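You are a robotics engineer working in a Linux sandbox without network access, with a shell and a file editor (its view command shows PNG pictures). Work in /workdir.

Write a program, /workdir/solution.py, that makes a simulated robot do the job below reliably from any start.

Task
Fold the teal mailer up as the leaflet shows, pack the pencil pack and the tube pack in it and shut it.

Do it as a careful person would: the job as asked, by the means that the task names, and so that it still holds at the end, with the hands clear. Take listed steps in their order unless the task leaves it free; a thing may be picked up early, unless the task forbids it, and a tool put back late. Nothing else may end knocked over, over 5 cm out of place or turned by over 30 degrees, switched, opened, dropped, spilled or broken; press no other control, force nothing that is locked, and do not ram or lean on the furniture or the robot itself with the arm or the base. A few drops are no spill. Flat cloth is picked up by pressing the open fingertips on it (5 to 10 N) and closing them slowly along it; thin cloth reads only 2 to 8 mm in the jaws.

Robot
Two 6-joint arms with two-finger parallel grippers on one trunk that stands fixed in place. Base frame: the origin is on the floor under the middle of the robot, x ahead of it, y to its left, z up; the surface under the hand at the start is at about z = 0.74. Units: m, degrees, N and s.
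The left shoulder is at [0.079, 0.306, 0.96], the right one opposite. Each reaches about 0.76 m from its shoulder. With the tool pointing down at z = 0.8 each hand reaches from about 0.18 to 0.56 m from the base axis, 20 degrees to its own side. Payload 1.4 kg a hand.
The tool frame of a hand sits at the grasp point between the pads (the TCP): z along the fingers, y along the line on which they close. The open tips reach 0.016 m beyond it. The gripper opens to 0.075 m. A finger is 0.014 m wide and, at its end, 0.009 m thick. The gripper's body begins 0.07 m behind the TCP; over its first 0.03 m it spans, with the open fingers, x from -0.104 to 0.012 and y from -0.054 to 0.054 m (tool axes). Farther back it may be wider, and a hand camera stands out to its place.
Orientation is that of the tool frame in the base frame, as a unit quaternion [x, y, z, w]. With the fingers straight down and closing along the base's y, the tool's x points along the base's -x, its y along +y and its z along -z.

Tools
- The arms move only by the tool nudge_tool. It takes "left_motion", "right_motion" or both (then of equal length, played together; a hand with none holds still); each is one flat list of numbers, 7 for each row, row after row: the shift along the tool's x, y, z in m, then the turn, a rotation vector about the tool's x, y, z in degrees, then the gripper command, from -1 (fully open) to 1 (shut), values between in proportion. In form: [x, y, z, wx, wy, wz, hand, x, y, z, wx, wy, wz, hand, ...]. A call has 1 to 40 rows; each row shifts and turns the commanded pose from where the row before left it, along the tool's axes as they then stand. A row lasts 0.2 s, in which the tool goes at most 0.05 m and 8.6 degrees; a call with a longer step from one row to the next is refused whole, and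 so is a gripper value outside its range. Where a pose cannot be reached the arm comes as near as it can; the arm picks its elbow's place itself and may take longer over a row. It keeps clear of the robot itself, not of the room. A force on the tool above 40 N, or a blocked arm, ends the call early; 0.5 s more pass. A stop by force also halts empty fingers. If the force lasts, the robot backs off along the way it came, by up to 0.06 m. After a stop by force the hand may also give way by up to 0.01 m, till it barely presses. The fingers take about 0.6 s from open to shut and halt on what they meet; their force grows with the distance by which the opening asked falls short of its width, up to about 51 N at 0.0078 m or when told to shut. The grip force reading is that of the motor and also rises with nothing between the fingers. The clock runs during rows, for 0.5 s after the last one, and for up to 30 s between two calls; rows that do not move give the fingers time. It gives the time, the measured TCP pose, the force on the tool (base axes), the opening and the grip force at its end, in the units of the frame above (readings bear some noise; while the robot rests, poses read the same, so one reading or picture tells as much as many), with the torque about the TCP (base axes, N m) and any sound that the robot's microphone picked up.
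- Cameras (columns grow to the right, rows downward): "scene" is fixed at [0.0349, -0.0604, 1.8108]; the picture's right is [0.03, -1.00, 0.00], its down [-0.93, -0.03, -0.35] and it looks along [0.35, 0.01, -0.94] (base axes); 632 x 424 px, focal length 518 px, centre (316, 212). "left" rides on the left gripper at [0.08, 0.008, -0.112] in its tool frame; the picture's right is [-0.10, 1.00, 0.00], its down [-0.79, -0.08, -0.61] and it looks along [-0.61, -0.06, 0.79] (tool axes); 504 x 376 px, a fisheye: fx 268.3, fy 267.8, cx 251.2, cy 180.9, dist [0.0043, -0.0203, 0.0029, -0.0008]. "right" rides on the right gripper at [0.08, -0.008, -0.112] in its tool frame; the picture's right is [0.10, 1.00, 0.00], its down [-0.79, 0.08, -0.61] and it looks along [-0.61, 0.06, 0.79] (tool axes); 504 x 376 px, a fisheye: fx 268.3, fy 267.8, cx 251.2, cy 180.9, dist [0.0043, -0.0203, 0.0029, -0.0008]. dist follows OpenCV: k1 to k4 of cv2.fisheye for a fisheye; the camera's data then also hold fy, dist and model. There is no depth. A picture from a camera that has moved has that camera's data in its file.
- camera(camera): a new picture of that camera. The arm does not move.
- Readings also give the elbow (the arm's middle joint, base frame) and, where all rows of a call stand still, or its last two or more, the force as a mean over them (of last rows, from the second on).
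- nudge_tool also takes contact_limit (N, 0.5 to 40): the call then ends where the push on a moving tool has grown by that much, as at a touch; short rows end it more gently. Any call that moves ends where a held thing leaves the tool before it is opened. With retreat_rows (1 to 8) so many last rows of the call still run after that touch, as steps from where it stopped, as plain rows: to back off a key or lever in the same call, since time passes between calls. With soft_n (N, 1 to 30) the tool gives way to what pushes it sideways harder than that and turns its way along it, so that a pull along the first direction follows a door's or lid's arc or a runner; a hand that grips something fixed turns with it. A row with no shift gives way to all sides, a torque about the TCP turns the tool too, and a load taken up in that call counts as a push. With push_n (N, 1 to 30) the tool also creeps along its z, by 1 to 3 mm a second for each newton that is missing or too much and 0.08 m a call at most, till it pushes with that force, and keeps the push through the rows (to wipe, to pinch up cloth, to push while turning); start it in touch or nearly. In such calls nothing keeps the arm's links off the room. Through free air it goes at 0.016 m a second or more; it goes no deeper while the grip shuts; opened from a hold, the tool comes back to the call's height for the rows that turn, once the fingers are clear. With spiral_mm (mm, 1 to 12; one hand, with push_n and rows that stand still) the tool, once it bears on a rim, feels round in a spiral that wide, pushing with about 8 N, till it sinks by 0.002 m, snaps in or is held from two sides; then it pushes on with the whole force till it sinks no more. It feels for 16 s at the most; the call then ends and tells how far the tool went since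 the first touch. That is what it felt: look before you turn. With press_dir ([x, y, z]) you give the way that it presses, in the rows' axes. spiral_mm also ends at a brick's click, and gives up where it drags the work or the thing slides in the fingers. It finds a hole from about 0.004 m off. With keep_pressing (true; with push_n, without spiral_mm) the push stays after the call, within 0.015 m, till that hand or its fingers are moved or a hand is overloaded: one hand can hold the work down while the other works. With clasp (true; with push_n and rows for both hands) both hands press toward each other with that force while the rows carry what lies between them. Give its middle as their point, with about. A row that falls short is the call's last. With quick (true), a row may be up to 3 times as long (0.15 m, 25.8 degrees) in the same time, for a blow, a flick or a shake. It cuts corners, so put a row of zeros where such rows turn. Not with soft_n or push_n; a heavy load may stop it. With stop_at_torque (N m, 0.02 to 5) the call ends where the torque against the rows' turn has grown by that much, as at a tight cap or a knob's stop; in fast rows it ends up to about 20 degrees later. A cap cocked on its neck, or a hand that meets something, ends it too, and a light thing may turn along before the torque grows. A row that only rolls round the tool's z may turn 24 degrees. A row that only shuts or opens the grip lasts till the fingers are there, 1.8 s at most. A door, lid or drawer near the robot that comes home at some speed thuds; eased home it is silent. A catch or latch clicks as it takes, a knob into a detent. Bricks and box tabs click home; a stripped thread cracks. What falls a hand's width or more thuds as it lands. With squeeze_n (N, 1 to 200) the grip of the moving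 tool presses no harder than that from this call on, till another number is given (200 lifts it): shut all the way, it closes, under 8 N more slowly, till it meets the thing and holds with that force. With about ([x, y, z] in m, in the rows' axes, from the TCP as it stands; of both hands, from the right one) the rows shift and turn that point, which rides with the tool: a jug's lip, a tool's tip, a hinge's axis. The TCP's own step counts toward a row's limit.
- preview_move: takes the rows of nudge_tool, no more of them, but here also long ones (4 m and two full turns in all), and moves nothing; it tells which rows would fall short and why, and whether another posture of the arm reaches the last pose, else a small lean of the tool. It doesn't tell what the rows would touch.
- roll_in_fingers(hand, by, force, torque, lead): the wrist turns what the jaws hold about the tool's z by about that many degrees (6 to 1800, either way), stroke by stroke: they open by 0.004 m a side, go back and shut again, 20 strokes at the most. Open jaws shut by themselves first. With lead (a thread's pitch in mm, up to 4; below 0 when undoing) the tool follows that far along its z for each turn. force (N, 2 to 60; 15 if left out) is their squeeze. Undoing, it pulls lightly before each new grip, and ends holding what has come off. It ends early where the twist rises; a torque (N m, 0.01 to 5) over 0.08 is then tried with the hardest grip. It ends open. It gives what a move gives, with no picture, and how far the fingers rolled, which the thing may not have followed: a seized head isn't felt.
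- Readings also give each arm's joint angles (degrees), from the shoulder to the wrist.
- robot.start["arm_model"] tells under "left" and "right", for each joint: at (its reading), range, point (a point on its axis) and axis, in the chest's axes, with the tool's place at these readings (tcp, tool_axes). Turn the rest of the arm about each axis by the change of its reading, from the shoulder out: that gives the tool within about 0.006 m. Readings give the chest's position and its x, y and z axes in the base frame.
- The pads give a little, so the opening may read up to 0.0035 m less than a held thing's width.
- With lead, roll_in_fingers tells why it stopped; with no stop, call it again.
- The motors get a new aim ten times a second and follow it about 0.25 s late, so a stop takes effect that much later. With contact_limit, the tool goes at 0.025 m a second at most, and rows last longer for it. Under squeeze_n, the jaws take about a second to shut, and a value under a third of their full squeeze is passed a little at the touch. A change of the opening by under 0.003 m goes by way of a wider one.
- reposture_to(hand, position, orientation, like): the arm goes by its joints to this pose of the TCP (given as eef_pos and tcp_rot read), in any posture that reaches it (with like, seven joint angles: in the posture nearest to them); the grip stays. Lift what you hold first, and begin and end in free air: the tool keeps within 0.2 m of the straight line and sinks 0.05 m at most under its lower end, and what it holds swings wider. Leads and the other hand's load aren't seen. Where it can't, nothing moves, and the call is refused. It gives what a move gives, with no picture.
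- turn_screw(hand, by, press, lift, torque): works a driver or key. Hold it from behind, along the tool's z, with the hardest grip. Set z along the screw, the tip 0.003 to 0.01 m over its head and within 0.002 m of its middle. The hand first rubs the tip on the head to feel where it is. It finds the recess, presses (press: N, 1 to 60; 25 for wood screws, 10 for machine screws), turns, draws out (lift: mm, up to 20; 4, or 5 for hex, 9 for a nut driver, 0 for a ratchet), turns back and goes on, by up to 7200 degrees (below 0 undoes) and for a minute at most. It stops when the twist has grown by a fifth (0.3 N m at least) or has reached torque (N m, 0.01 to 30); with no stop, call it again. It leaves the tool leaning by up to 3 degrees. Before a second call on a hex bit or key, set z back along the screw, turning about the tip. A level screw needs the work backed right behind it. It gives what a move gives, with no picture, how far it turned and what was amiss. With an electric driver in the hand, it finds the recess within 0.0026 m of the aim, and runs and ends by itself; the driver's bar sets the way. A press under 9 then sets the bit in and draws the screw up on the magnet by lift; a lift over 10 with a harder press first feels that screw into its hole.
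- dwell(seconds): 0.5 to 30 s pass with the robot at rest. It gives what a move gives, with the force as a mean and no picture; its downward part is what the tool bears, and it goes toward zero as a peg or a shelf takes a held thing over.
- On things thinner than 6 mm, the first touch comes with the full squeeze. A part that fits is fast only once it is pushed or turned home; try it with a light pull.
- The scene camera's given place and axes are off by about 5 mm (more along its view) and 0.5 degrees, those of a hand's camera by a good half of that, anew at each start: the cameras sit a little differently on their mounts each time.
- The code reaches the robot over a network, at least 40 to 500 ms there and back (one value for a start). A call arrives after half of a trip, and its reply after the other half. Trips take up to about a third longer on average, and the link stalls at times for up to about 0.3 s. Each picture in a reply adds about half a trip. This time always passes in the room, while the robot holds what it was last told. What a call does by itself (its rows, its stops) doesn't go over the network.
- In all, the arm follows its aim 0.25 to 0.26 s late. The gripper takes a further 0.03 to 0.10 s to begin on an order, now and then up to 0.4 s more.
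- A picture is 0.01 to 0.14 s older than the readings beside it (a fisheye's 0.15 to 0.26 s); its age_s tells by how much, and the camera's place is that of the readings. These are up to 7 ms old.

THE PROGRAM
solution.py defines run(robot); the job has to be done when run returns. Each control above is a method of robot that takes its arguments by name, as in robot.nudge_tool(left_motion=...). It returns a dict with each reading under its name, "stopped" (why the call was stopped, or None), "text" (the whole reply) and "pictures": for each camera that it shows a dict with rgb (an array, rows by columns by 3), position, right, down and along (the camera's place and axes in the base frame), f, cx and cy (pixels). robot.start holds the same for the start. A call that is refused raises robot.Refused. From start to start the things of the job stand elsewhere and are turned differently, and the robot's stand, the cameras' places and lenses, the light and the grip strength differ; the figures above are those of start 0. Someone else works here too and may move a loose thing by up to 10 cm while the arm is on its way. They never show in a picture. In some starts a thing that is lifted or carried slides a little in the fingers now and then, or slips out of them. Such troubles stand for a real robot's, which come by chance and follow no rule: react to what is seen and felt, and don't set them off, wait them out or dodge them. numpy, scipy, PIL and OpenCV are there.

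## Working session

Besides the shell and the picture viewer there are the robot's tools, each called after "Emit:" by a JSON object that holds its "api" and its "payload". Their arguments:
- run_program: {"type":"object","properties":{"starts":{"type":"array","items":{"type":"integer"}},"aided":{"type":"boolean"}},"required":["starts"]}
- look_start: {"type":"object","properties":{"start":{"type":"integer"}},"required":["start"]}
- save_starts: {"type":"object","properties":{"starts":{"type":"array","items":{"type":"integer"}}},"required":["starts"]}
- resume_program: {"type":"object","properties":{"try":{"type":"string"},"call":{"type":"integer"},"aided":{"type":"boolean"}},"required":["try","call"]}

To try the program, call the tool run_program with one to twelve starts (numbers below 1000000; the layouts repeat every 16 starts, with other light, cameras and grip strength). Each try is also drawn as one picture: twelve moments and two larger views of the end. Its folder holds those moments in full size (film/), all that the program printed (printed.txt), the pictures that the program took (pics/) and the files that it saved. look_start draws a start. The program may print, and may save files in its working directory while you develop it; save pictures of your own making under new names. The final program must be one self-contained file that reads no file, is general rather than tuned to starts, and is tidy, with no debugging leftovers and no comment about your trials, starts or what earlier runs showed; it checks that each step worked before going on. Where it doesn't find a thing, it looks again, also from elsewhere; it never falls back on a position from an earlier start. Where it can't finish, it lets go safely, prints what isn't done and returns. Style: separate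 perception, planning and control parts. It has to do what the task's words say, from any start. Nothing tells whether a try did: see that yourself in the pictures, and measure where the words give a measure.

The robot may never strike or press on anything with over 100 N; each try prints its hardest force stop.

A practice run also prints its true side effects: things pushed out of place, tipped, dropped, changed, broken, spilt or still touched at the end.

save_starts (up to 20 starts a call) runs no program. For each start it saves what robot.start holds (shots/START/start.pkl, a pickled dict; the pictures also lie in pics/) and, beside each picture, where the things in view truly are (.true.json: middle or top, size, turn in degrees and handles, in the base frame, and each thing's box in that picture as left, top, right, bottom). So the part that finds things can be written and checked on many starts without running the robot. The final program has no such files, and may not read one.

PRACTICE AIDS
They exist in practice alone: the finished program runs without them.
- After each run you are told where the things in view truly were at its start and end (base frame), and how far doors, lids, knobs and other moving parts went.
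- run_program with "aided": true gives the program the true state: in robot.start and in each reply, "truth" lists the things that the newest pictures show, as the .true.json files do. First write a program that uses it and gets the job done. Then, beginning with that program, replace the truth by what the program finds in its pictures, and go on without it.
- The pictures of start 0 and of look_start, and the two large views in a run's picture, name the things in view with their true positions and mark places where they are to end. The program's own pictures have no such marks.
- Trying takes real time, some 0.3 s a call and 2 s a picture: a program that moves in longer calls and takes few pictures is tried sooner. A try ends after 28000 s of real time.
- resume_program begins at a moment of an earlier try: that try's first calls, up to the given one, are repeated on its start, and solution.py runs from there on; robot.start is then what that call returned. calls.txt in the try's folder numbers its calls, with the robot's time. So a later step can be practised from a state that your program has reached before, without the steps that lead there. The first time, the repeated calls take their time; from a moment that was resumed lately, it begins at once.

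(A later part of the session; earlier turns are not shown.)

```bash
cd /workdir; cat src/b3_strokes.py src/b4_plans.py
```

```text
from b2_planning import *


def perch(hand, x=0.30, y=0.27, z=0.99, roll=25, lean=0):
    """Open jaws high over the table, the camera looking ahead and inward."""
    return Way(pose([x, y * SIDE[hand], z], aim(lean, 0, 180 - roll * SIDE[hand])), OPEN)


PERCHES = [(), (0.40, 0.16, 0.95, 0), (0.27, 0.24, 0.94, 0, 20), (0.42, 0.40, 0.95, -10), (0.27, 0.16, 0.97, 60)]


def aim(lean_u, lean_v, roll):
    """A hand that points down, leans toward +u and +v, and has its camera at the azimuth roll."""
    return exp_rot(np.radians([-lean_v, lean_u, 0])) @ frame(-UP, np.array([cosd(roll), sind(roll), 0]))


def at(M, p, R, side=1, opening=0, force=(0, 0, 0), point=(0, 0, TIP)):
    """The way that puts a point of the tool at p in the frame M, mirrored in u for side -1; p and opening in mm."""
    flip, handed = np.array([side, 1, 1]), np.array([1, side, 1])
    point = np.array(point) * handed
    R = flip[:, None] * R * handed
    T = pose(np.array(p) * MM * flip - R @ point, R)
    return Way(M @ T, opening * MM, M[:3, :3] @ (np.array(force) * flip), point)


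def backed(way, back, up=0.0):
    """The way drawn back along the fingers and raised."""
    return Way(shifted(way.T, UP * up - way.T[:3, 2] * back), way.opening)


def ray(degrees):
    return np.array([cosd(degrees), sind(degrees)])


def tip_corners(R):
    """The corners of the shut fingertips from their middle, in mm."""
    return np.array([[x, y, 0] for x in (-7, 7) for y in (-8, 8)]) @ R.T


def rest_angle(peak):
    """Where a crease springs back to from this angle."""
    return max(0.6 * (peak - 14), 0.0)


class Handle:
    """A place on a flap's free edge and how a hand is turned to it. x runs outward from the crease, in mm."""

    PRESS, HEEL, STANDING = 25, -45.5, 36

    def __init__(self, name, hand, sense, along, pitch=0):
        panel = PANELS[INDEX[name]]
        out = np.cross(UP, panel.axis)
        self.name, self.hand, self.sense, self.along, self.pitch = name, hand, sense, along, pitch
        self.length = ((panel.outline - panel.hinge) @ out).max() / MM
        self.frame = pose(panel.hinge + panel.axis * along * MM, np.column_stack([out, -panel.axis, UP]))
        self.root, self.lift = self.length - 77, 48 if name == "tuck" else 40

    def way(self, M, x, w, lean, offset=0, opening=0, force=(0, 0), pitched=1.0):
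        """The fingertips' middle, or a point offset outward from it, at x and w; the hand leans outward."""
        R = aim(lean, 0, -90 * self.sense) @ turn(EY, self.pitch * pitched)
        return at(M @ self.frame, (x, 0, w), R, 1, opening, (force[0], 0, force[1]), (0, -self.sense * offset * MM, TIP))

    def where(self, M, T, offset):
        return apply(inverse(M @ self.frame) @ T, [0, -self.sense * offset * MM, TIP])[::2] / MM

    def held(self, M, angle, depth, opening=0, up=0, press=0):
        x, w = (self.length - depth) * ray(angle)
        return self.way(M, x, w + 1.5 + up, 90 - angle, 0, opening, (0, -press))

    def pinching(self, M, x, w, lift=0.0, press=0, heel=HEEL, opening=75):
        """The inner finger's heel on the flap's root; the hand tips inward about it by this share of the lift."""
        return self.way(M, x, w, 3.5 - lift * (self.lift + 3.5), heel, opening, (0, -press), lift ** 2)

    def pinch_ways(self, M):
        """The extremes of a pinch: one finger presses beside the crease while the other lifts the edge."""
        return [self.pinching(M, self.root, 60)] + [self.pinching(M, self.root, 0, lift, self.PRESS) for lift in (1, 0, 0.5, 0.75)]

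    def entry(self, M, angle, depth, standing):
        """The ways by which the jaws close on a standing flap from above, or on a low one from beyond its edge."""
        x, w = self.length * ray(angle)
        if standing:
            w = min(self.length - depth, w - 13)
            x = (x + w * cosd(angle) / sind(angle)) / 2
            return {"near": [self.way(M, x, w + 50, 2, 0, 40)], "astride": [self.way(M, x, w, 2, 0, 40)],
                    "close": [self.way(M, x, w, 2, 0, opening) for opening in (20, 10, 0, 0, 0)] + [self.held(M, 88, depth)]}
        x, w = x + 8.3 - 0.62 * depth, max(w - 6.9 - 0.79 * depth, 5)
        return {"near": [self.way(M, x + 30, w + up, 38, 26, 36) for up in (50, 10)],
                "astride": [self.way(M, x + out, w, 38, 26, 36) for out in (25, 0)],
                "close": [self.way(M, x, w + 1, 38, 12, 8)] + [self.way(M, x - 2, w + 7, 38, 8) for _ in range(3)] + [self.held(M, 62, depth)]}


def back_wall_ways(M, handle):
    """With the tuck clamped: pull back wall and lid up taut; then, clamped on the lid, fold the wall over and back."""
    def chain(wall, lid, tuck, beyond, opening=0, pull=0):
        x, w = 58 * ray(wall) + 99.5 * ray(lid) + beyond * ray(tuck)
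        return handle.way(M, x, w + 1.5, 90 - tuck, 0, opening, pull * ray(lid))

    def deep(wall, push, opening=0, beyond=-24):
        lid = max(44 + (wall - 42) * 0.22, wall - 86)
        return chain(wall, lid, lid, beyond, opening, -push)

    return {"pull": [chain(t, t, max(57, t), 33, pull=4) for t in (5, 15, 30, 45, 60, 70, 80)],
            "lower": [chain(t, t, max(48, t), 33, pull=2) for t in (65, 52, 42)],
            "open": [chain(42, 44, 46, 33, 40)], "slide": [deep(42, 0, 40)], "clamp": [deep(42, 0)],
            "fold": [deep(*key) for key in ((55, 0), (70, 0), (85, 0), (100, 0), (115, 2), (130, 4), (142, 5), (150, 8), (158, 12))],
            "crease": [deep(*key) for key in ((165, 17), (171, 22), (175, 27))],
            "stand": [deep(*key) for key in ((168, 15), (158, 8), (145, 4), (130, 0), (115, 0), (100, 0), (92, 0))],
            "free": [deep(92, 0, 70)], "leave": [deep(92, 0, 70, 70)]}


def floor_hold(M, side, up=0, press=0, out=0):
    return at(M, (20, -20 - out, 3 + up), aim(0, -28, 0), side, 0, (0, 0, -press), (0, FINGER, TIP))


def front_hold(M, side, u, w, lean, opening=0, wall=90, press=0):
    return at(M, (u, -51.5 - 50 * cosd(wall), w), aim(lean, 0, 0), side, opening, (0, 0, -press))


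# Fingertip u, v, w; the hand's leans and roll; the ear's angle where it is being pushed.
EAR_KEYS = {
    "back": [(160, 104, 60, 55, 0, -86, None), (140, 104, 27, 60, 4, -84, None), (103, 102, 24, 61, 4, -82, None),
             (105, 72, 24, 60, 2, -86, -20), (116, 49, 23, 55, 0, -90, 20), (109, 30, 21, 50, -14, -100, 60),
             (89, 19, 18, 44, -24, -114, 100), (70, 23, 16, 44, -28, -124, 135), (58, 34, 14, 42, -28, -136, 164)],
    "front": [(126, -85, 70, 35, -16, -134, None), (117, -78, 20, 35, -14, -134, None),
              (119, -50, 20, 35, -14, -136, 20), (109, -29, 20, 35, -12, -144, 60),
              (89, -19, 20, 33, -5, -152, 100), (69, -23, 19, 35, 3, -154, 135), (58, -32, 19, 35, 10, -154, 162)]}


def ear_ways(M, side, wall):
    """A shut fingertip gets behind an ear, sweeps it in well past square, and leaves."""
    keys, sense = EAR_KEYS[wall], 1 if wall == "back" else -1

    def way(key, push=True):
        force, a = np.zeros(3), key[6]
        if push and a is not None:
            along, across = np.array([cosd(a), -sense * sind(a), 0]), np.array([sind(a), sense * cosd(a), 0])
            force = (0.4 * max(a, 0) + 12) / 27 * (0.45 * along - across)
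        return at(M, key[:3], aim(*key[3:6]), side, 0, force)

    behind = sum(key[6] is None for key in keys)
    leave = [keys[-2], keys[-3], (112, sense * 24, 24, *keys[-4][3:]), (125, sense * 10, 76, *keys[-4][3:])]
    return {"above": [way(keys[0])], "behind": [way(key) for key in keys[1:behind]],
            "hook": [way(key) for key in keys[behind:-4]], "sweep": [way(key) for key in keys[-4:]],
            "leave": [way(key, False) for key in leave]}


def ear_grip(M, side, wall, opening, up=0, press=0):
    """Jaws astride the back ear, with the back wall at this angle."""
    R = turn(EX, wall - 90)
    return at(M, R @ [0, -24, 40] + [85, 51.5, 1.5 + up], R @ aim(0, -25, -90), side, opening, (0, -press / 2, -press))


# The three creases of a side flap; the fingertip's distance along the inner wall; lean; opening; push.
SIDE_KEYS = [(26, 14, 6, 36, 42, 0, 0.6), (45, 16, 8, 27, 40, 0, 0.8), (72, 18, 9, 20, 38, 20, 1.2), (90, 30, 14, 18, 36, 36, 2.5),
             (90, 55, 18, 21, 34, 42, 3), (90, 75, 22, 27, 30, 46, 2.7), (90, 85, 37, 33, 18, 45, 2.5), (90, 88, 57, 38, 2, 36, 2.5),
             (90, 86, 71, 41, -8, 33, 2), (90, 80, 100, 42, -8, 15.5, 0), (90, 85, 95, 42, 0, 9.7, 0)]


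def side_way(M, side, key, curl=0):
    """The inner finger on the inner wall, which may be curled up already; the other finger keeps outside the outer wall."""
    outer, top, inner, along, lean, opening, push = key
    inner = max(inner, min(curl * (1.2 + push / 4), 48))
    normal = np.insert(ray(outer + top + inner - 90), 1, 0)
    u, w = [88, 1.5] + 58.3 * ray(outer) + 6.7 * ray(outer + top) + along * ray(outer + top + inner)
    R = turn(EY, lean) @ aim(0, -12, -90)
    corner = min((np.array([0, opening / 2 + y, 0]) for y in (0, 8)), key=lambda c: R @ c @ normal)
    return at(M, [u, -10, w] + 1.5 * normal - R @ corner, R, side, opening, -push * normal)


def side_tip(M, side, u, w):
    return at(M, (u, -10, w), turn(EY, 42) @ aim(0, -12, -90), side)


def tilted(M, side, degrees):
    """The mailer raised on this side, about the other end of its floor."""
    edge, R = np.array([-side * HALF_LENGTH, 0, 0]), turn(EY, -side * degrees)
    return M @ pose(edge - R @ edge, R)


def wall_hold(M, side, opening, up=0, press=0):
    """Jaws astride a finished side wall."""
    return Way(shifted(side_way(M, side, SIDE_KEYS[-1]).T, UP * up * MM), opening * MM, -UP * press)


def ridge_way(M, side, w, press=0):
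    return at(M, (81, 0, w), aim(15, -12, 0), side, 0, (0, 0, -press))


def lid_frame(back, lid):
    """From the lid's crease: u, along the lid, and toward its inner face."""
    return pose(np.array([0, *([51.5, 1.5] + 58 * ray(back))]) * MM, turn(EX, back + lid))


def raise_lid_ways(M, lid):
    """Open jaws slide over the lid's right edge, stand it up and clamp it."""
    def way(frame_, p, attitude, opening, rear=True, press=0):
        point = (0, -opening / 2 * MM * rear, TIP)
        return at(M, apply(frame_, np.array(p) * MM) / MM, aim(*attitude), 1, opening, (0, 0, -press), point)

    leaning, upright = lid_frame(89, lid - 89), lid_frame(89, 1)
    return {"astride": [way(leaning, (42, 72, -7), (60, 5, -42), 75, False)],
            "raise": [way(leaning, (52, 70, -12), (57, 4, -34), 70), way(lid_frame(89, -25), (52, 60, -5), (51, 2, -18), 60),
                      way(upright, (50, 55, -2), (45, 0, 0), 40)],
            "clamp": [way(upright, (50, 55, 0), (45, 0, 0), 0)], "hold": [way(upright, (50, 55, 0), (45, 0, 0), 0, press=7)]}


class Wing:
    """How a hand rolls one of the lid's wings flat against the lid, and then holds the lid there."""

    def __init__(self, side, lean, roll, along, clamp):
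        self.side, self.lean, self.roll, self.along, self.clamp = side, lean, roll, along, clamp
        self.name, self.hand = "wing" + TAG[side], HAND_AT[side]

    def on_lid(self, M, p, lid=0, opening=0, force=(0, 0, 0)):
        L = lid_frame(90, lid)
        return at(M, apply(L, np.array(p) * MM) / MM, turn(EX, lid) @ aim(self.lean, 0, self.roll), self.side, opening, L[:3, :3] @ force)

    def key(self, M, angle, radius=35, push=1, behind=13):
        """One finger on the wing's outer face; the other keeps behind the lid."""
        u, inward = 77 + radius * cosd(angle) + 1.5 * sind(angle), radius * sind(angle) - 1.5 * cosd(angle)
        pad = inward - 8 * np.clip((105 - angle) / 30, 0, 1)
        rear = min(pad, -behind)
        force = push * (angle > 0) * 1.7 * (0.4 * angle + 12) / radius * np.array([-sind(angle), 0, cosd(angle)])
        return self.on_lid(M, (u + 7 * cosd(self.lean), self.along - 7 * sind(self.lean), (pad + rear) / 2), 0, pad - rear, force)

    def ways(self, M):
        return {"above": [backed(self.key(M, -20), 0.015, 0.04)], "behind": [self.key(M, -20)],
                "turn": [self.key(M, *key) for key in ((5, 34), (25, 36), (45, 39), (65, 39))],
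                "roll": [self.key(M, angle) for angle in (85, 105, 125)],
                "clamp": [self.key(M, 140, 30, behind=10), self.on_lid(M, self.clamp)],
                "hold": [self.on_lid(M, self.clamp, force=(0, -2.5, 0))],
                "leave": [self.on_lid(M, self.clamp)] + [self.key(M, angle, push=0) for angle in (140, 120, 95, 75)]
                + [Way(shifted(self.key(M, 75).T, M[:3, :3] @ [self.side * 0.05, 0, 0.04]))]}


LEFT_WING, RIGHT_WING = Wing(-1, 62, 180, 62, (60, 60, 1.5)), Wing(1, 45, 0, 58, (52, 53, 1.5))


def tuck_way(M, lid, tuck, lean, radius=38, push=1, off=0):
    """A shut fingertip on the tuck's outer face; the lid's angle counts from upright."""
    R, normal = aim(42, lean, 0), np.array([0, *ray(lid + tuck)])
    p = np.array([0, *([51.5, 59.5] + 99.5 * ray(90 + lid) + radius * ray(90 + lid + tuck))])
    force = -normal * push * (tuck > 0) * 2.7 * (0.4 * tuck + 12) / radius
    return at(M, p + normal * (1.5 + off - (tip_corners(R) @ normal).min()), R, 1, 0, force)


# The tuck flap's angle and the hand's lean; then, call by call, the lid's angle and the tuck flap's.
TUCK_KEYS = [(5, 4), (25, 4), (45, 3), (65, 0), (85, -3), (100, -6), (114, -8)]
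STEER_KEYS = [[(lid, 114) for lid in range(5, 31, 5)], [(lid, 114) for lid in range(35, 56, 5)], [(60, 114), (64, 113)], [(68, 111), (71, 109)]]


def steer_ways(M, lid, tuck):
    """Both hands lower the lid: the left one turns it, the right one keeps the tuck bent in."""
    finger = tuck_way(M, lid, tuck, max(-8 - lid / 4, -22), 38 - lid / 8)
    clamp = LEFT_WING.on_lid(M, LEFT_WING.clamp, lid, force=(0, 0, (0.4 * lid + 12) / 20))
    clamp.force += -finger.force - 2 * UP
    return clamp, finger


def lid_top(M, v, w, press=0):
    return at(M, (0, v, w), aim(30, -10, 0), 1, 0, (0, 0, -press))
from b3_strokes import *

HOME = np.eye(4)
DEPTH = 18


class Stations:
    """Where the mailer lies for each part of the work; for side 1 the right hand folds the long walls."""

    def __init__(self, room, side):
        def ahead(wish, clearance):
            return min(max(wish, room.edge + 0.08), room.foot - clearance)

        self.side = side
        self.front = table_pose(ahead(0.36, 0.225), -0.10 * side, -90 - 85 * side)
        self.back = table_pose(ahead(0.38, 0.225), -0.03 * side, -90 - 90 * side)
        self.sides = table_pose(ahead(0.40, 0.22), 0, -90)
        self.lid = table_pose(ahead(0.395, 0.22), 0.025, -100)


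def apart(A, B):
    """The distance and the turn between two poses on the table."""
    return np.linalg.norm(A[:2, 3] - B[:2, 3]), abs(wrap(yaw_of(A) - yaw_of(B)))


def slide(M, goal, shape, room):
    """Poses along the table from M to the goal that keep a mailer of this shape off the leaflet."""
    distance, degrees = apart(M, goal)
    count, poses = max(int(distance / 0.03), int(degrees / 10)) + 1, []
    for t in np.arange(1, count + 1) / count:
        S = table_pose(*(M[:2, 3] * (1 - t) + goal[:2, 3] * t), yaw_of(M) + t * wrap(yaw_of(goal) - yaw_of(M)))
        beyond = (shape @ S[0, :3] - 0.8 * shape[:, 2]).max() + S[0, 3] - room.foot + 0.012
        poses.append(shifted(S, -EX * max(beyond, 0)))
    return poses


class Hop:
    """One carry of the mailer by a flap, which is first pinched up if it lies flat."""

    def __init__(self, pinch, handle, standing, angle, path, margin):
        self.pinch, self.handle, self.standing, self.angle, self.path, self.margin = pinch, handle, standing, angle, path, margin


class Porter:
    """Plans how the mailer is carried to a goal by its flaps, in one hop or by way of a second hold."""

    PLACES = {"front": (-60, -30, 30, 60), "tuck": (-35, 0, 35), "inner+": (-30, 0, 30), "inner-": (-30, 0, 30)}
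    COST = {"front": 0.0, "tuck": 0.4, "inner+": 0.5, "inner-": 0.5}

    def __init__(self, belief, room):
        self.room, self.ways = room, {}
        self.angles = {name: belief.angle(name) for name in self.PLACES} if belief.angle("back") < 20 else {"front": belief.angle("front")}
        self.places = self.PLACES if len(self.angles) > 1 else {"front": (-30, 30)}
        self.shape = apply(inverse(belief.place()), belief.points())
        self.handles = {name: [Handle(name, hand, sense, along, pitch) for hand in HANDS for sense in (1, -1)
                               for along in self.places[name] for pitch in (-20, 0, 20)] for name in self.angles}

    def margin(self, handle, M, make, *settings):
        key = (handle, make.__name__, settings)
        if key not in self.ways:
            ways = make(HOME, *settings)
            self.ways[key] = sum(ways.values(), []) if isinstance(ways, dict) else ways if isinstance(ways, list) else [ways]
        return least_comfort(handle.hand, self.ways[key], M)

    def pinch(self, name, M):
        """The best handle for pinching a flap up with both fingers over the table, and its margin."""
        def margin(handle):
            tips = apply(M @ handle.frame, np.array([[handle.root, 0, 0], [handle.length + 14, 0, 0]]) * MM)[:, 0]
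            support = min(tips.min() - self.room.edge, self.room.foot - 0.02 - tips.max()) / MM
            least = support if support < 0 else min(support, self.margin(handle, M, handle.pinch_ways))
            return min(least, 10 + least / 100) if handle.pitch else least

        return max(((margin(handle), handle) for handle in self.handles[name]), key=lambda option: option[0])

    def holds(self, name, angle, M):
        """The ways to get hold of a flap at M, as hops that go nowhere yet."""
        margin, pinch = self.pinch(name, M) if angle < 14 else (90, None)
        if margin <= 0:
            return []
        standing, angle = angle >= Handle.STANDING, round(angle) if angle >= 14 else 25
        hops = [Hop(pinch, handle, standing, held, [], min(margin, self.margin(handle, M, handle.entry, angle, DEPTH, standing)))
                for handle in self.handles[name] for held in ((88,) if standing or name == "front" else (62, 88))]
        return [hop for hop in hops if hop.margin > 0]

    def along(self, hop, path):
        margin = hop.margin
        for M in path[::-2]:
            margin = min(margin, self.margin(hop.handle, M, hop.handle.held, hop.angle, DEPTH))
            if margin < 0:
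                break
        return Hop(hop.pinch, hop.handle, hop.standing, hop.angle, path, margin)

    def cost(self, hop, onward=90):
        margin = min(hop.margin, onward)
        strain = 0.3 * (hop.handle.name != "front" and hop.angle > 62) + abs(hop.handle.pitch) / 200
        return self.COST[hop.handle.name] + strain + 8 / min(margin - 1, 25) if margin > 2 else np.inf

    def stopovers(self, M, goal):
        turn_by = wrap(yaw_of(goal) - yaw_of(M))
        for yaw in yaw_of(M) + np.sign(turn_by) * np.arange(0, abs(turn_by) + 1, 15):
            for x in (0.35, 0.39, 0.43, 0.47):
                for y in (-0.15, -0.075, 0, 0.075, 0.15):
                    path = slide(M, table_pose(x, y, yaw), self.shape, self.room)
                    points = apply(path[-1], self.shape)[:, 0]
                    if points.mean() > self.room.edge + 0.05 and points.min() > 0.12:
                        yield path

    def plan(self, M, goals):
        """The cheapest first hop, and the goal that it leads to."""
        holds = [hop for name, angle in self.angles.items() for hop in self.holds(name, angle, M)]
        options = []
        for goal in goals:
            path = slide(M, goal, self.shape, self.room)
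            hops = [self.along(hop, path) for hop in holds]
            options += [(self.cost(hop) + (hop.handle.name != "front"), hop, goal) for hop in hops if hop.handle.name == "front"]
        if min((option[0] for option in options), default=np.inf) > 1.3:
            for goal in goals:
                for path in self.stopovers(M, goal):
                    hops = [hop for hop in (self.along(hop, path) for hop in holds) if hop.margin > 2]
                    rest = slide(path[-1], goal, self.shape, self.room)
                    for by_front in {hop.handle.name == "front" for hop in hops}:
                        second = self.holds("front", 45 if by_front else self.angles["front"], path[-1])
                        onward = max((self.along(hop, rest).margin for hop in second), default=0)
                        further = 0 if onward > 2 else 3 + apart(path[-1], goal)[1] / 30
                        options += [(1 + further + len(path) / 100 + self.cost(hop, 90 if further else onward), hop, goal)
                                    for hop in hops if (hop.handle.name == "front") == by_front]
        for cost, hop, goal in sorted(options, key=lambda option: option[0]):
            if cost < np.inf and self.clear(hop, M):
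                return hop, goal
        raise Setback("no hand can carry the mailer from where it lies")

    def clear(self, hop, M):
        leaflet = self.room.leaflet_points()
        ways = hop.handle.entry(M, 45 if hop.standing else 25, DEPTH, hop.standing)["near"]
        ways += [hop.handle.held(S, hop.angle, DEPTH) for S in hop.path] + (hop.pinch.pinch_ways(M) if hop.pinch else [])
        return all(thing_gap(way.T, way.opening, leaflet) > 0.01 for way in ways)


def working_area(M, path, stations, room):
    """Points on the table that the mailer and the fingers will pass over."""
    flat = mailer_points(HOME, np.zeros(len(PANELS) - 1))[::3]
    cross = np.vstack([flat[abs(flat[:, 1]) < 0.06], cuboid((-245, 245), (-30, 0, 30), (0,))])
    poses = [M] + path + slide(path[-1], stations.front, flat, room) + slide(stations.front, stations.back, flat, room)
    areas = [apply(S, flat) for S in poses] + [apply(stations.back, cuboid((-40, 0, 40), (300,), (0,)))]
    return np.vstack(areas + [apply(S, cross) for S in slide(stations.back, stations.sides, cross, room)])[:, :2]


def distance_to(area, pack, P):
    return cKDTree(area).query(pack.points(P)[:, :2])[0].min()


def parking_places(pack, P, area, room):
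    """Places on the pack's side of the table, clear of the area and handy for its hand, the best first."""
    side = np.sign(P[1, 3]) or 1
    taken = np.vstack([area, room.points(but=pack)[:, :2]])
    places = [table_pose(x, y * side, yaw) for x in np.arange(max(room.edge + 0.08, 0.34), 0.56, 0.04)
              for y in (0.26, 0.31, 0.36, 0.41, 0.46) for yaw in (0, 45, 90, 135)]
    tree = cKDTree(taken)

    def merit(Q):
        gap = tree.query(pack.points(Q)[:, :2])[0].min()
        return 8 * min(gap, 0.06) - np.hypot(Q[0, 3] - 0.42, abs(Q[1, 3]) - 0.33)

    return sorted(places, key=merit, reverse=True)[:12]


def in_mailer(P):
    return abs(P[0, 3]) < 0.07 and abs(P[1, 3]) < 0.045


def berthed(pack, P):
    """Whether a pack, given in the mailer's frame, leaves room for the wings and the tuck flap."""
    u, v, _ = pack.points(P).T / MM
    return -64 < u.min() and u.max() < 70 and -27 < v.min() and v.max() < 45


class Transfer:
    """A hand's pose in a pack's frame before and after the jaws shut, and its pose where it sets the pack down."""

    def __init__(self, hand, pick, grip, place, margin):
        self.hand, self.pick, self.grip, self.place, self.margin = hand, pick, grip, place, margin


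def plan_transfer(pack, P, places, points, opening, awkward=False):
    """The best way to move a pack to one of the places; awkward grips, askew or off its middle, only if allowed."""
    def margin(hand, T, width):
        least = min(comfort(hand, Way(T)), comfort(hand, Way(shifted(T, UP * 0.07))), 25)
        return least if least < 3 else min(least, 2 * thing_gap(T, width, points) / MM)

    options = []
    for hand, roll, pitch, skew, along in itertools.product(
            HANDS, (0, 180), (-25, -10, 0, 10, 25), (0, -15, 15, -30, 30)[:1 + 4 * awkward], (0, -0.25, 0.25)[:1 + 2 * awkward]):
        R = aim(0, 0, roll) @ turn(EY, pitch)
        grip = pose([along * pack.size[0], 0, 0.006 + 0.007 * sind(abs(pitch))] - R[:, 2] * TIP, R)
        pick = pose(R=turn(UP, skew)) @ grip
        first = margin(hand, P @ pick, opening)
        strain = abs(pitch) / 10 + abs(skew) / 3 + 16 * abs(along)
        for rank, half_turn in itertools.product(range(len(places) if first > 3 else 0), (0, 180)):
            place = places[rank] @ pose(R=turn(UP, half_turn)) @ grip
            if KINEMATICS[hand].margin(place) > 3:
                options.append((first - strain - rank / 2, Transfer(hand, pick, grip, place, first)))
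    best, best_score = None, -np.inf
    for bound, transfer in sorted(options, key=lambda option: -option[0]):
        if bound < best_score:
            break
        second = margin(transfer.hand, transfer.place, pack.size[1] + 0.008)
        score = bound - max(transfer.margin - second, 0)
        if second > 3 and score > best_score:
            best, best_score = transfer, score
    return best
```

```bash
cd /workdir; cat src/c_control.py src/e_job.py
```

```text
from b4_plans import *
# ======================================================================================
# Control
# ======================================================================================


def need(condition, otherwise):
    if not condition:
        raise Setback(otherwise)


class Arm:
    """What one arm was told and what it read, and how both differ from where the tool truly is."""

    def __init__(self, hand, belief, reply):
        self.hand, self.belief, self.kinematics = hand, belief, KINEMATICS[hand]
        self.local, self.drift = np.zeros(6), np.zeros(6)
        self.take(reply)
        self.told, self.way, self.astray = self.read, Way(self.pose, self.width), False

    def take(self, reply):
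        self.read = pose(reply[self.hand + "_eef_pos"], Rotation.from_quat(reply[self.hand + "_tcp_rot"]).as_matrix())
        q = self.kinematics.solve(self.read)
        self.q = np.radians(np.delete(reply[self.hand + "_joint angles"], 2)) if q is None else q
        self.width, self.posture = reply[self.hand + "_gripper_width"], reply[self.hand + "_joint angles"]
        self.force = np.array(reply[self.hand + "_force"])

    def restart(self):
        """After a stop the command lies only roughly where the arm is."""
        self.told, self.way, self.astray = self.read, Way(self.pose, self.way.opening), True

    @property
    def offsets(self):
        return self.belief.x[Belief.JOINTS[self.hand]]

    @property
    def pose(self):
        return nudged(self.kinematics.forward(self.q + self.offsets), self.local)

    def joints_for(self, T):
        q = self.kinematics.solve(nudged(T, -self.local))
        need(q is not None and (Kinematics.LOW < q - self.offsets).all() and (q - self.offsets < Kinematics.HIGH).all(),
             f"the {self.hand} hand cannot reach {np.round(T[:3, 3], 3)}")
        return q - self.offsets

    def rows(self, ways, shift, degrees, hold):
        """Commanded poses and grips along the ways, led on for the joints' friction and give."""
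        path, last = [], self.way
        for way in ways:
            way.opening = last.opening if way.opening is None else way.opening
            count = max(steps(last.T, way.T, shift, degrees), int(np.linalg.norm(way.force - last.force) / 5) + 1)
            path += [last.toward(way, (i + 1) / count) for i in range(count)]
            last = way
        joints = [self.joints_for(way.T) for way in [self.way] + path]
        rows, told = [], self.told
        for way, before, q in zip(path, joints, joints[1:]):
            reversal = np.radians(1.5 if np.linalg.norm(way.force) > 15 else 0.1)
            self.drift = np.clip(self.drift + (q - before) / reversal, -1, 1)
            give = self.kinematics.jacobian(q).T @ way.wrench() / STIFFNESS
            target = self.kinematics.forward(q + SAG + STICTION * self.drift + give)
            count = steps(told, target, 0.049, 8.5)
            grip = float(np.clip(1 - 2 * way.opening / OPEN, -1, 1))
            rows += [(between(told, target, (i + 1) / count), grip) for i in range(count)]
            told = target
        self.way = last
        return rows + rows[-1:] * hold


class Rig:
    """The robot's two arms and three cameras, with what is known about the mailer and the room."""

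    def __init__(self, robot):
        self.robot, self.belief, self.room = robot, Belief(), Room()
        self.random, self.clicks = np.random.default_rng(0), 0
        self.arms = {hand: Arm(hand, self.belief, robot.start) for hand in HANDS}
        self.mounts = {hand: find_mount(Picture(robot.start["pictures"][hand]), hand) for hand in HANDS}

    @property
    def M(self):
        return self.belief.place()

    def move(self, hand, ways, shift=0.04, degrees=8, hold=0, **options):
        self.move_together({hand: ways}, shift, degrees, hold, **options)

    def move_together(self, ways, shift=0.04, degrees=8, hold=0, **options):
        """Move hands along their ways in steps no longer than shift and degrees, then hold for some rows."""
        rows = {hand: self.arms[hand].rows(way if isinstance(way, list) else [way], shift, degrees, hold)
                for hand, way in ways.items()}
        length = max(map(len, rows.values()))
        for first in range(0, length, 40):
            motions, told = {}, {hand: self.arms[hand].told for hand in rows}
            for hand, path in rows.items():
                numbers = motions[hand + "_motion"] = []
                for T, grip in (path + path[-1:] * (length - len(path)))[first:first + 40]:
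                    step, told[hand] = inverse(told[hand]) @ T, T
                    numbers += [round(float(n), 6) for n in (*step[:3, 3], *np.degrees(log_rot(step[:3, :3])), grip)]
            reply = self._call(self.robot.nudge_tool, **motions, **options)
            for hand in rows:
                self.arms[hand].told = told[hand]
            self._take(reply)

    def _take(self, reply):
        trouble = reply["stopped"]
        self.clicks += "click" in str(reply.get("heard"))
        for hand, arm in self.arms.items():
            arm.take(reply)
            short = [reply[key] for key in reply if key.startswith(hand) and "out of reach" in key]
            if reply["stopped"] or short:
                arm.restart()
                trouble = trouble or f"the {hand} hand fell short: {short[0]}"
        need(not trouble, trouble)

    def route(self, hand, goal, but=None):
        arm = self.arms[hand]
        goal.opening = arm.way.opening if goal.opening is None else goal.opening
        return route(hand, arm.way, goal, np.vstack([self.belief.points(), self.room.points(but)]), self.arms[OTHER[hand]].pose)

    def go(self, hand, goal, but=None, **options):
        """Move a hand through free air, unless it is there already."""
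        way = self.arms[hand].way
        if steps(way.T, goal.T, 0.012, 3) > 1 or way.opening != goal.opening:
            self.move(hand, self.route(hand, goal, but), **options)

    def view(self, camera):
        picture = Picture(self.robot.camera(camera=camera)["pictures"][camera])
        arms = {hand: (arm.q, arm.width) for hand, arm in self.arms.items()}
        return View(picture, arms, *((camera, self.mounts[camera]) if camera in HANDS else ()))

    def sighting(self, view):
        return Sighting(self.belief, view, self.room)

    def learn(self, view):
        """Update the belief from a view, if it shows the mailer; the arms' ways keep meaning the poses they are in."""
        fit = track(self.belief, view, self.room, self.random)
        if fit.sound:
            before = {hand: arm.pose for hand, arm in self.arms.items()}
            self.belief.x, self.belief.P = fit.x, fit.P
            if view.hand:
                self.arms[view.hand].local = fit.x[Belief.LOCAL].copy()
            for hand, arm in self.arms.items():
                arm.way.T = arm.pose @ inverse(before[hand]) @ arm.way.T
        return fit.sound

    def look(self, camera):
        self.belief.disturb(2 * MM, 1)
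        return self.learn(self.view(camera))

    def expect(self, spread, angles):
        for name, degrees in angles.items():
            self.belief.expect_angle(name, degrees, spread)

    def approach(self, hand, ways_at, but=None, **options):
        """Go to the ways that belong to the mailer's place and look from there; follow if it lies elsewhere."""
        for _ in range(3):
            first, *further = ways_at(self.M)
            self.move(hand, self.route(hand, first, but) + further, **options)
            need(self.look(hand), f"the {hand} hand's camera does not find the mailer")
            if steps(self.arms[hand].way.T, ways_at(self.M)[-1].T, 0.018, 9) == 1:
                return self.M
        raise Setback("the mailer does not keep still")

    def let_go(self, hand, opening=0.03, back=0.08, up=0.0):
        """Take the force off, open the jaws and draw back along the fingers."""
        arm = self.arms[hand]
        here = Way(arm.pose, arm.way.opening)
        options = [backed(Way(here.T, opening), back * t, up * t + 0.04 * rise) for t in (1, 0.6, 0.3) for rise in (0, 1)]
        away = next((way for way in options if comfort(hand, way) > 3), Way(here.T, opening))
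        self.move(hand, [here] + [Way(here.T, opening) for _ in range(3)] + [away], shift=0.02, squeeze_n=200)

    def retire(self, *hands, spot=()):
        """Bring free hands to their perches."""
        goals = {hand: perch(hand, *spot) for hand in hands or HANDS}
        ways = {hand: self.route(hand, goal) for hand, goal in goals.items() if steps(self.arms[hand].way.T, goal.T, 0.03, 8) > 1}
        if ways:
            self.move_together(ways, squeeze_n=200)
        for hand in goals:
            if self.arms[hand].astray:
                self._anchor(self.arms[hand])

    def _anchor(self, arm):
        """Name the commanded pose outright, so that the rows that follow count from a known place."""
        position, orientation = arm.told[:3, 3].tolist(), Rotation.from_matrix(arm.told[:3, :3]).as_quat().tolist()
        self._take(self._call(self.robot.reposture_to, hand=arm.hand, position=position, orientation=orientation, like=list(arm.posture)))
        arm.astray = False

    def _call(self, control, **arguments):
        try:
            return control(**arguments)
        except self.robot.Refused as refusal:
            raise Setback(str(refusal)) from refusal
from d_skills import *
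# ======================================================================================
# The job
# ======================================================================================


class Job:
    """The steps in their order. Each one looks at how things stand, so it can be begun again after a setback."""

    ATTEMPTS = 8

    def __init__(self, robot):
        self.rig = rig = Rig(robot)
        self.flaps, self.sides, self.packs, self.lid = Flaps(rig), Sides(rig), Packs(rig), Lid(rig)
        self.stations, self.holding, self.doubled, self.latched = None, False, set(), set()
        self.done = 0

    def steps(self):
        return [("find the things", self.find_things),
                ("stand the front wall", self.front_wall),
                ("stand the back wall", self.back_wall),
                ("fold the first side wall", lambda: self.side_wall(-self.stations.side)),
                ("fold the second side wall", lambda: self.side_wall(self.stations.side)),
                ("click the side walls home", self.latch),
                *((f"put the {pack.name} in", lambda pack=pack: self.put_in(pack)) for pack in PACKS),
                ("shut the lid", self.shut)]

    def run(self):
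        steps_ = self.steps()
        while self.done < len(steps_) and self.attempt(*steps_[self.done]):
            self.done += 1
        self.withdraw()
        if self.done < len(steps_):
            print("Not done: " + "; ".join(name for name, _ in steps_[self.done:]))

    def attempt(self, name, step):
        for attempt in range(self.ATTEMPTS):
            try:
                if attempt:
                    self.withdraw()
                    self.rig.belief.disturb(0.02, 8)
                    self.survey()
                step()
                return True
            except Setback as setback:
                print(f"Setback while trying to {name}: {setback}")
        return False

    def withdraw(self):
        """Let go of everything and bring both hands to their perches, as far as they can get there."""
        rig, self.holding = self.rig, False
        for hand, arm in rig.arms.items():
            arm.way = Way(arm.pose, arm.way.opening)
            opening = min(arm.width + (0.05 if 6 * MM < arm.width < 30 * MM else 0.024), OPEN)
            for _ in range(2 * (arm.pose[2, 3] < TABLE + 0.21)):
                with contextlib.suppress(Setback):
                    rig.let_go(hand, opening, 0.07, 0.02)
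                    break
        for hand in HANDS * 2:
            with contextlib.suppress(Setback):
                rig.retire(hand)

    def survey(self):
        """Look at the mailer with the hands out of the way."""
        for spot in PERCHES:
            self.rig.retire(spot=spot)
            if any([self.rig.look(hand) for hand in HANDS]):
                return
        raise Setback("the mailer is not to be seen")

    def find_things(self):
        rig, belief = self.rig, self.rig.belief
        for spot in PERCHES:
            rig.retire(spot=spot)
            views = [rig.view(camera) for camera in ("scene", *HANDS)]
            found = sorted(((*locate_mailer(rig.sighting(view)), view) for view in views), key=lambda option: -option[1])
            if found[0][1] > 0.35:
                break
        belief.expect_place(found[0][0], 0.02, 5)
        rig.room.chart([rig.sighting(found[0][2])])
        views = [view for _, _, view in found if rig.learn(view)]
        need(views, "the mailer is not to be seen")
        rig.room.leaflet = np.zeros((0, 2))
        rig.room.chart([rig.sighting(view) for view in views])
        for pack in PACKS:
            self.find(pack, views)

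    def find(self, pack, views=()):
        """Where a pack lies on the table, looking from one place after another till it is seen clearly."""
        rig = self.rig

        def more_views():
            yield from views
            for spot in PERCHES[bool(views):]:
                rig.retire(spot=spot)
                yield from (rig.view(camera) for camera in ("scene", *HANDS))

        if pack not in rig.room.packs:
            best, quality = None, pack.clear
            for view in more_views():
                best, quality = max((best, quality), find_pack(rig.sighting(view), pack, rig.room), key=lambda option: option[1])
                if quality > pack.clear + 0.16:
                    break
            need(best is not None, f"the {pack.name} is not to be seen")
            rig.room.packs[pack] = best
        return rig.room.packs[pack]

    def park(self, pack, area):
        rig = self.rig

        def plan(P):
            places, points = parking_places(pack, P, area, rig.room), np.vstack([rig.belief.points(), rig.room.points(pack)])
            return plan_transfer(pack, P, places, points, 0.07) or plan_transfer(pack, P, places, points, 0.07, True)

        self.packs.set_aside(pack, self.find(pack), plan)

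    def clear_the_way(self, hop):
        """Set aside the packs that the mailer would run into."""
        area = working_area(self.rig.M, hop.path, self.stations, self.rig.room)
        for pack in PACKS:
            if distance_to(area, pack, self.find(pack)) < 0.02:
                self.park(pack, area)

    def bring(self, station, shift=0.035, degrees=9):
        """Carry the mailer to a station, with its front wall up far enough to be taken from above."""
        rig = self.rig
        for _ in range(6):
            if self.stations and rig.belief.angle("front") >= Handle.STANDING:
                distance, angle = apart(rig.M, getattr(self.stations, station))
                if distance < shift and angle < degrees:
                    return
            choices = [self.stations] if self.stations else [Stations(rig.room, side) for side in (1, -1)]
            goals = [getattr(stations, station) for stations in choices]
            hop, goal = Porter(rig.belief, rig.room).plan(rig.M, goals)
            self.stations = next(stations for stations, option in zip(choices, goals) if option is goal)
            if station == "front":
                self.clear_the_way(hop)
            rig.retire(OTHER[(hop.pinch or hop.handle).hand])
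            self.flaps.hop(hop)
        raise Setback("the mailer does not get to its working place")

    def front_wall(self):
        if self.rig.belief.angle("front") < 64:
            self.bring("front")
            self.rig.retire(HAND_AT[-self.stations.side])
            self.flaps.crease_front(self.stations)
            need(self.rig.look(HAND_AT[-self.stations.side]) or self.rig.look("scene"), "the mailer is not to be seen")
        need(self.rig.belief.angle("front") >= 64, "the front wall does not stay up")

    def back_wall(self):
        if self.rig.belief.angle("back") < 74:
            self.bring("back")
            self.flaps.crease_back(self.stations.side)
            self.survey()
        need(self.rig.belief.angle("back") >= 74, "the back wall does not stay up")

    def side_wall(self, side):
        rig, sides, first = self.rig, self.sides, -side not in self.doubled
        if not self.holding:
            self.bring("sides", 0.025, 6)
            rig.retire(HAND_AT[side])
            sides.hold_front(-side, 58, 9, 25, 10) if first else sides.hold_wall(-side)
        clicks = rig.clicks
        if rig.belief.angle("outer" + TAG[side]) < 25:
            for wall in ("front", "back"):
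                sides.turn_ear(side, wall)
            if first:
                sides.stand_back_wall(side)
        sides.roll_wall(side)
        self.doubled.add(side)
        if rig.clicks > clicks:
            self.latched.add(side)
        if first:
            sides.stay_on_wall(side)
        self.holding = first
        for hand in (HAND_AT[-side],) if first else HANDS:
            rig.let_go(hand)

    def latch(self):
        for side in (1, -1):
            self.rig.retire(HAND_AT[-side])
            for _ in range(2):
                if self.sides.press_ridge(side) or side in self.latched:
                    self.latched.add(side)
                    break

    def put_in(self, pack):
        """Bring a pack to its berth, and again if it lies in the way of the lid's flaps."""
        rig, room = self.rig, self.rig.room
        for attempt in range(4):
            if pack not in room.packed and in_mailer(inverse(rig.M) @ self.find(pack)):
                P = inverse(rig.M) @ room.packs.pop(pack)
                room.packed[pack] = shifted(P, UP * (pack.berth[2] - P[2, 3]))
            inside = pack in room.packed
            if inside and (berthed(pack, room.packed[pack]) or attempt > 1):
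                return
            P, opening = (rig.M @ room.packed[pack], pack.size[1] + 0.016) if inside else (room.packs[pack], 0.07)

            def plan(P):
                return plan_transfer(pack, P, [rig.M @ pose(pack.berth)], np.vstack([rig.belief.points(), room.leaflet_points()]), opening)

            if plan(P):
                room.packed.pop(pack, None)
                self.packs.stow(pack, P, plan, opening)
            elif inside:
                return
            else:
                self.park(pack, rig.belief.points()[:, :2])
        need(pack in room.packed, f"the {pack.name} cannot be brought into the mailer")

    def shut(self):
        rig, lid = self.rig, self.lid
        if rig.belief.angle("lid") < 83:
            rig.retire("right")
            self.sides.hold_front(-1, 38, 22, 20, 8)
            hold = inverse(rig.M) @ rig.arms["left"].way.T
            rig.move("left", [Way(rig.M @ hold), Way(self.stations.lid @ hold)], 0.012, 4)
            rig.move("left", Way(self.stations.lid @ hold, force=-8 * UP))
            rig.belief.expect_place(self.stations.lid, 4 * MM, 2)
            lid.stand()
            rig.let_go("left")
            lid.turn_wing(LEFT_WING)
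            rig.let_go("right", 0.024, 0.11)
            lid.turn_wing(RIGHT_WING)
            lid.leave_wing(RIGHT_WING)
            lid.lower()
            self.survey()
        need(rig.belief.angle("lid") >= 83, "the lid does not stay shut")


def run(robot):
    Job(robot).run()
```

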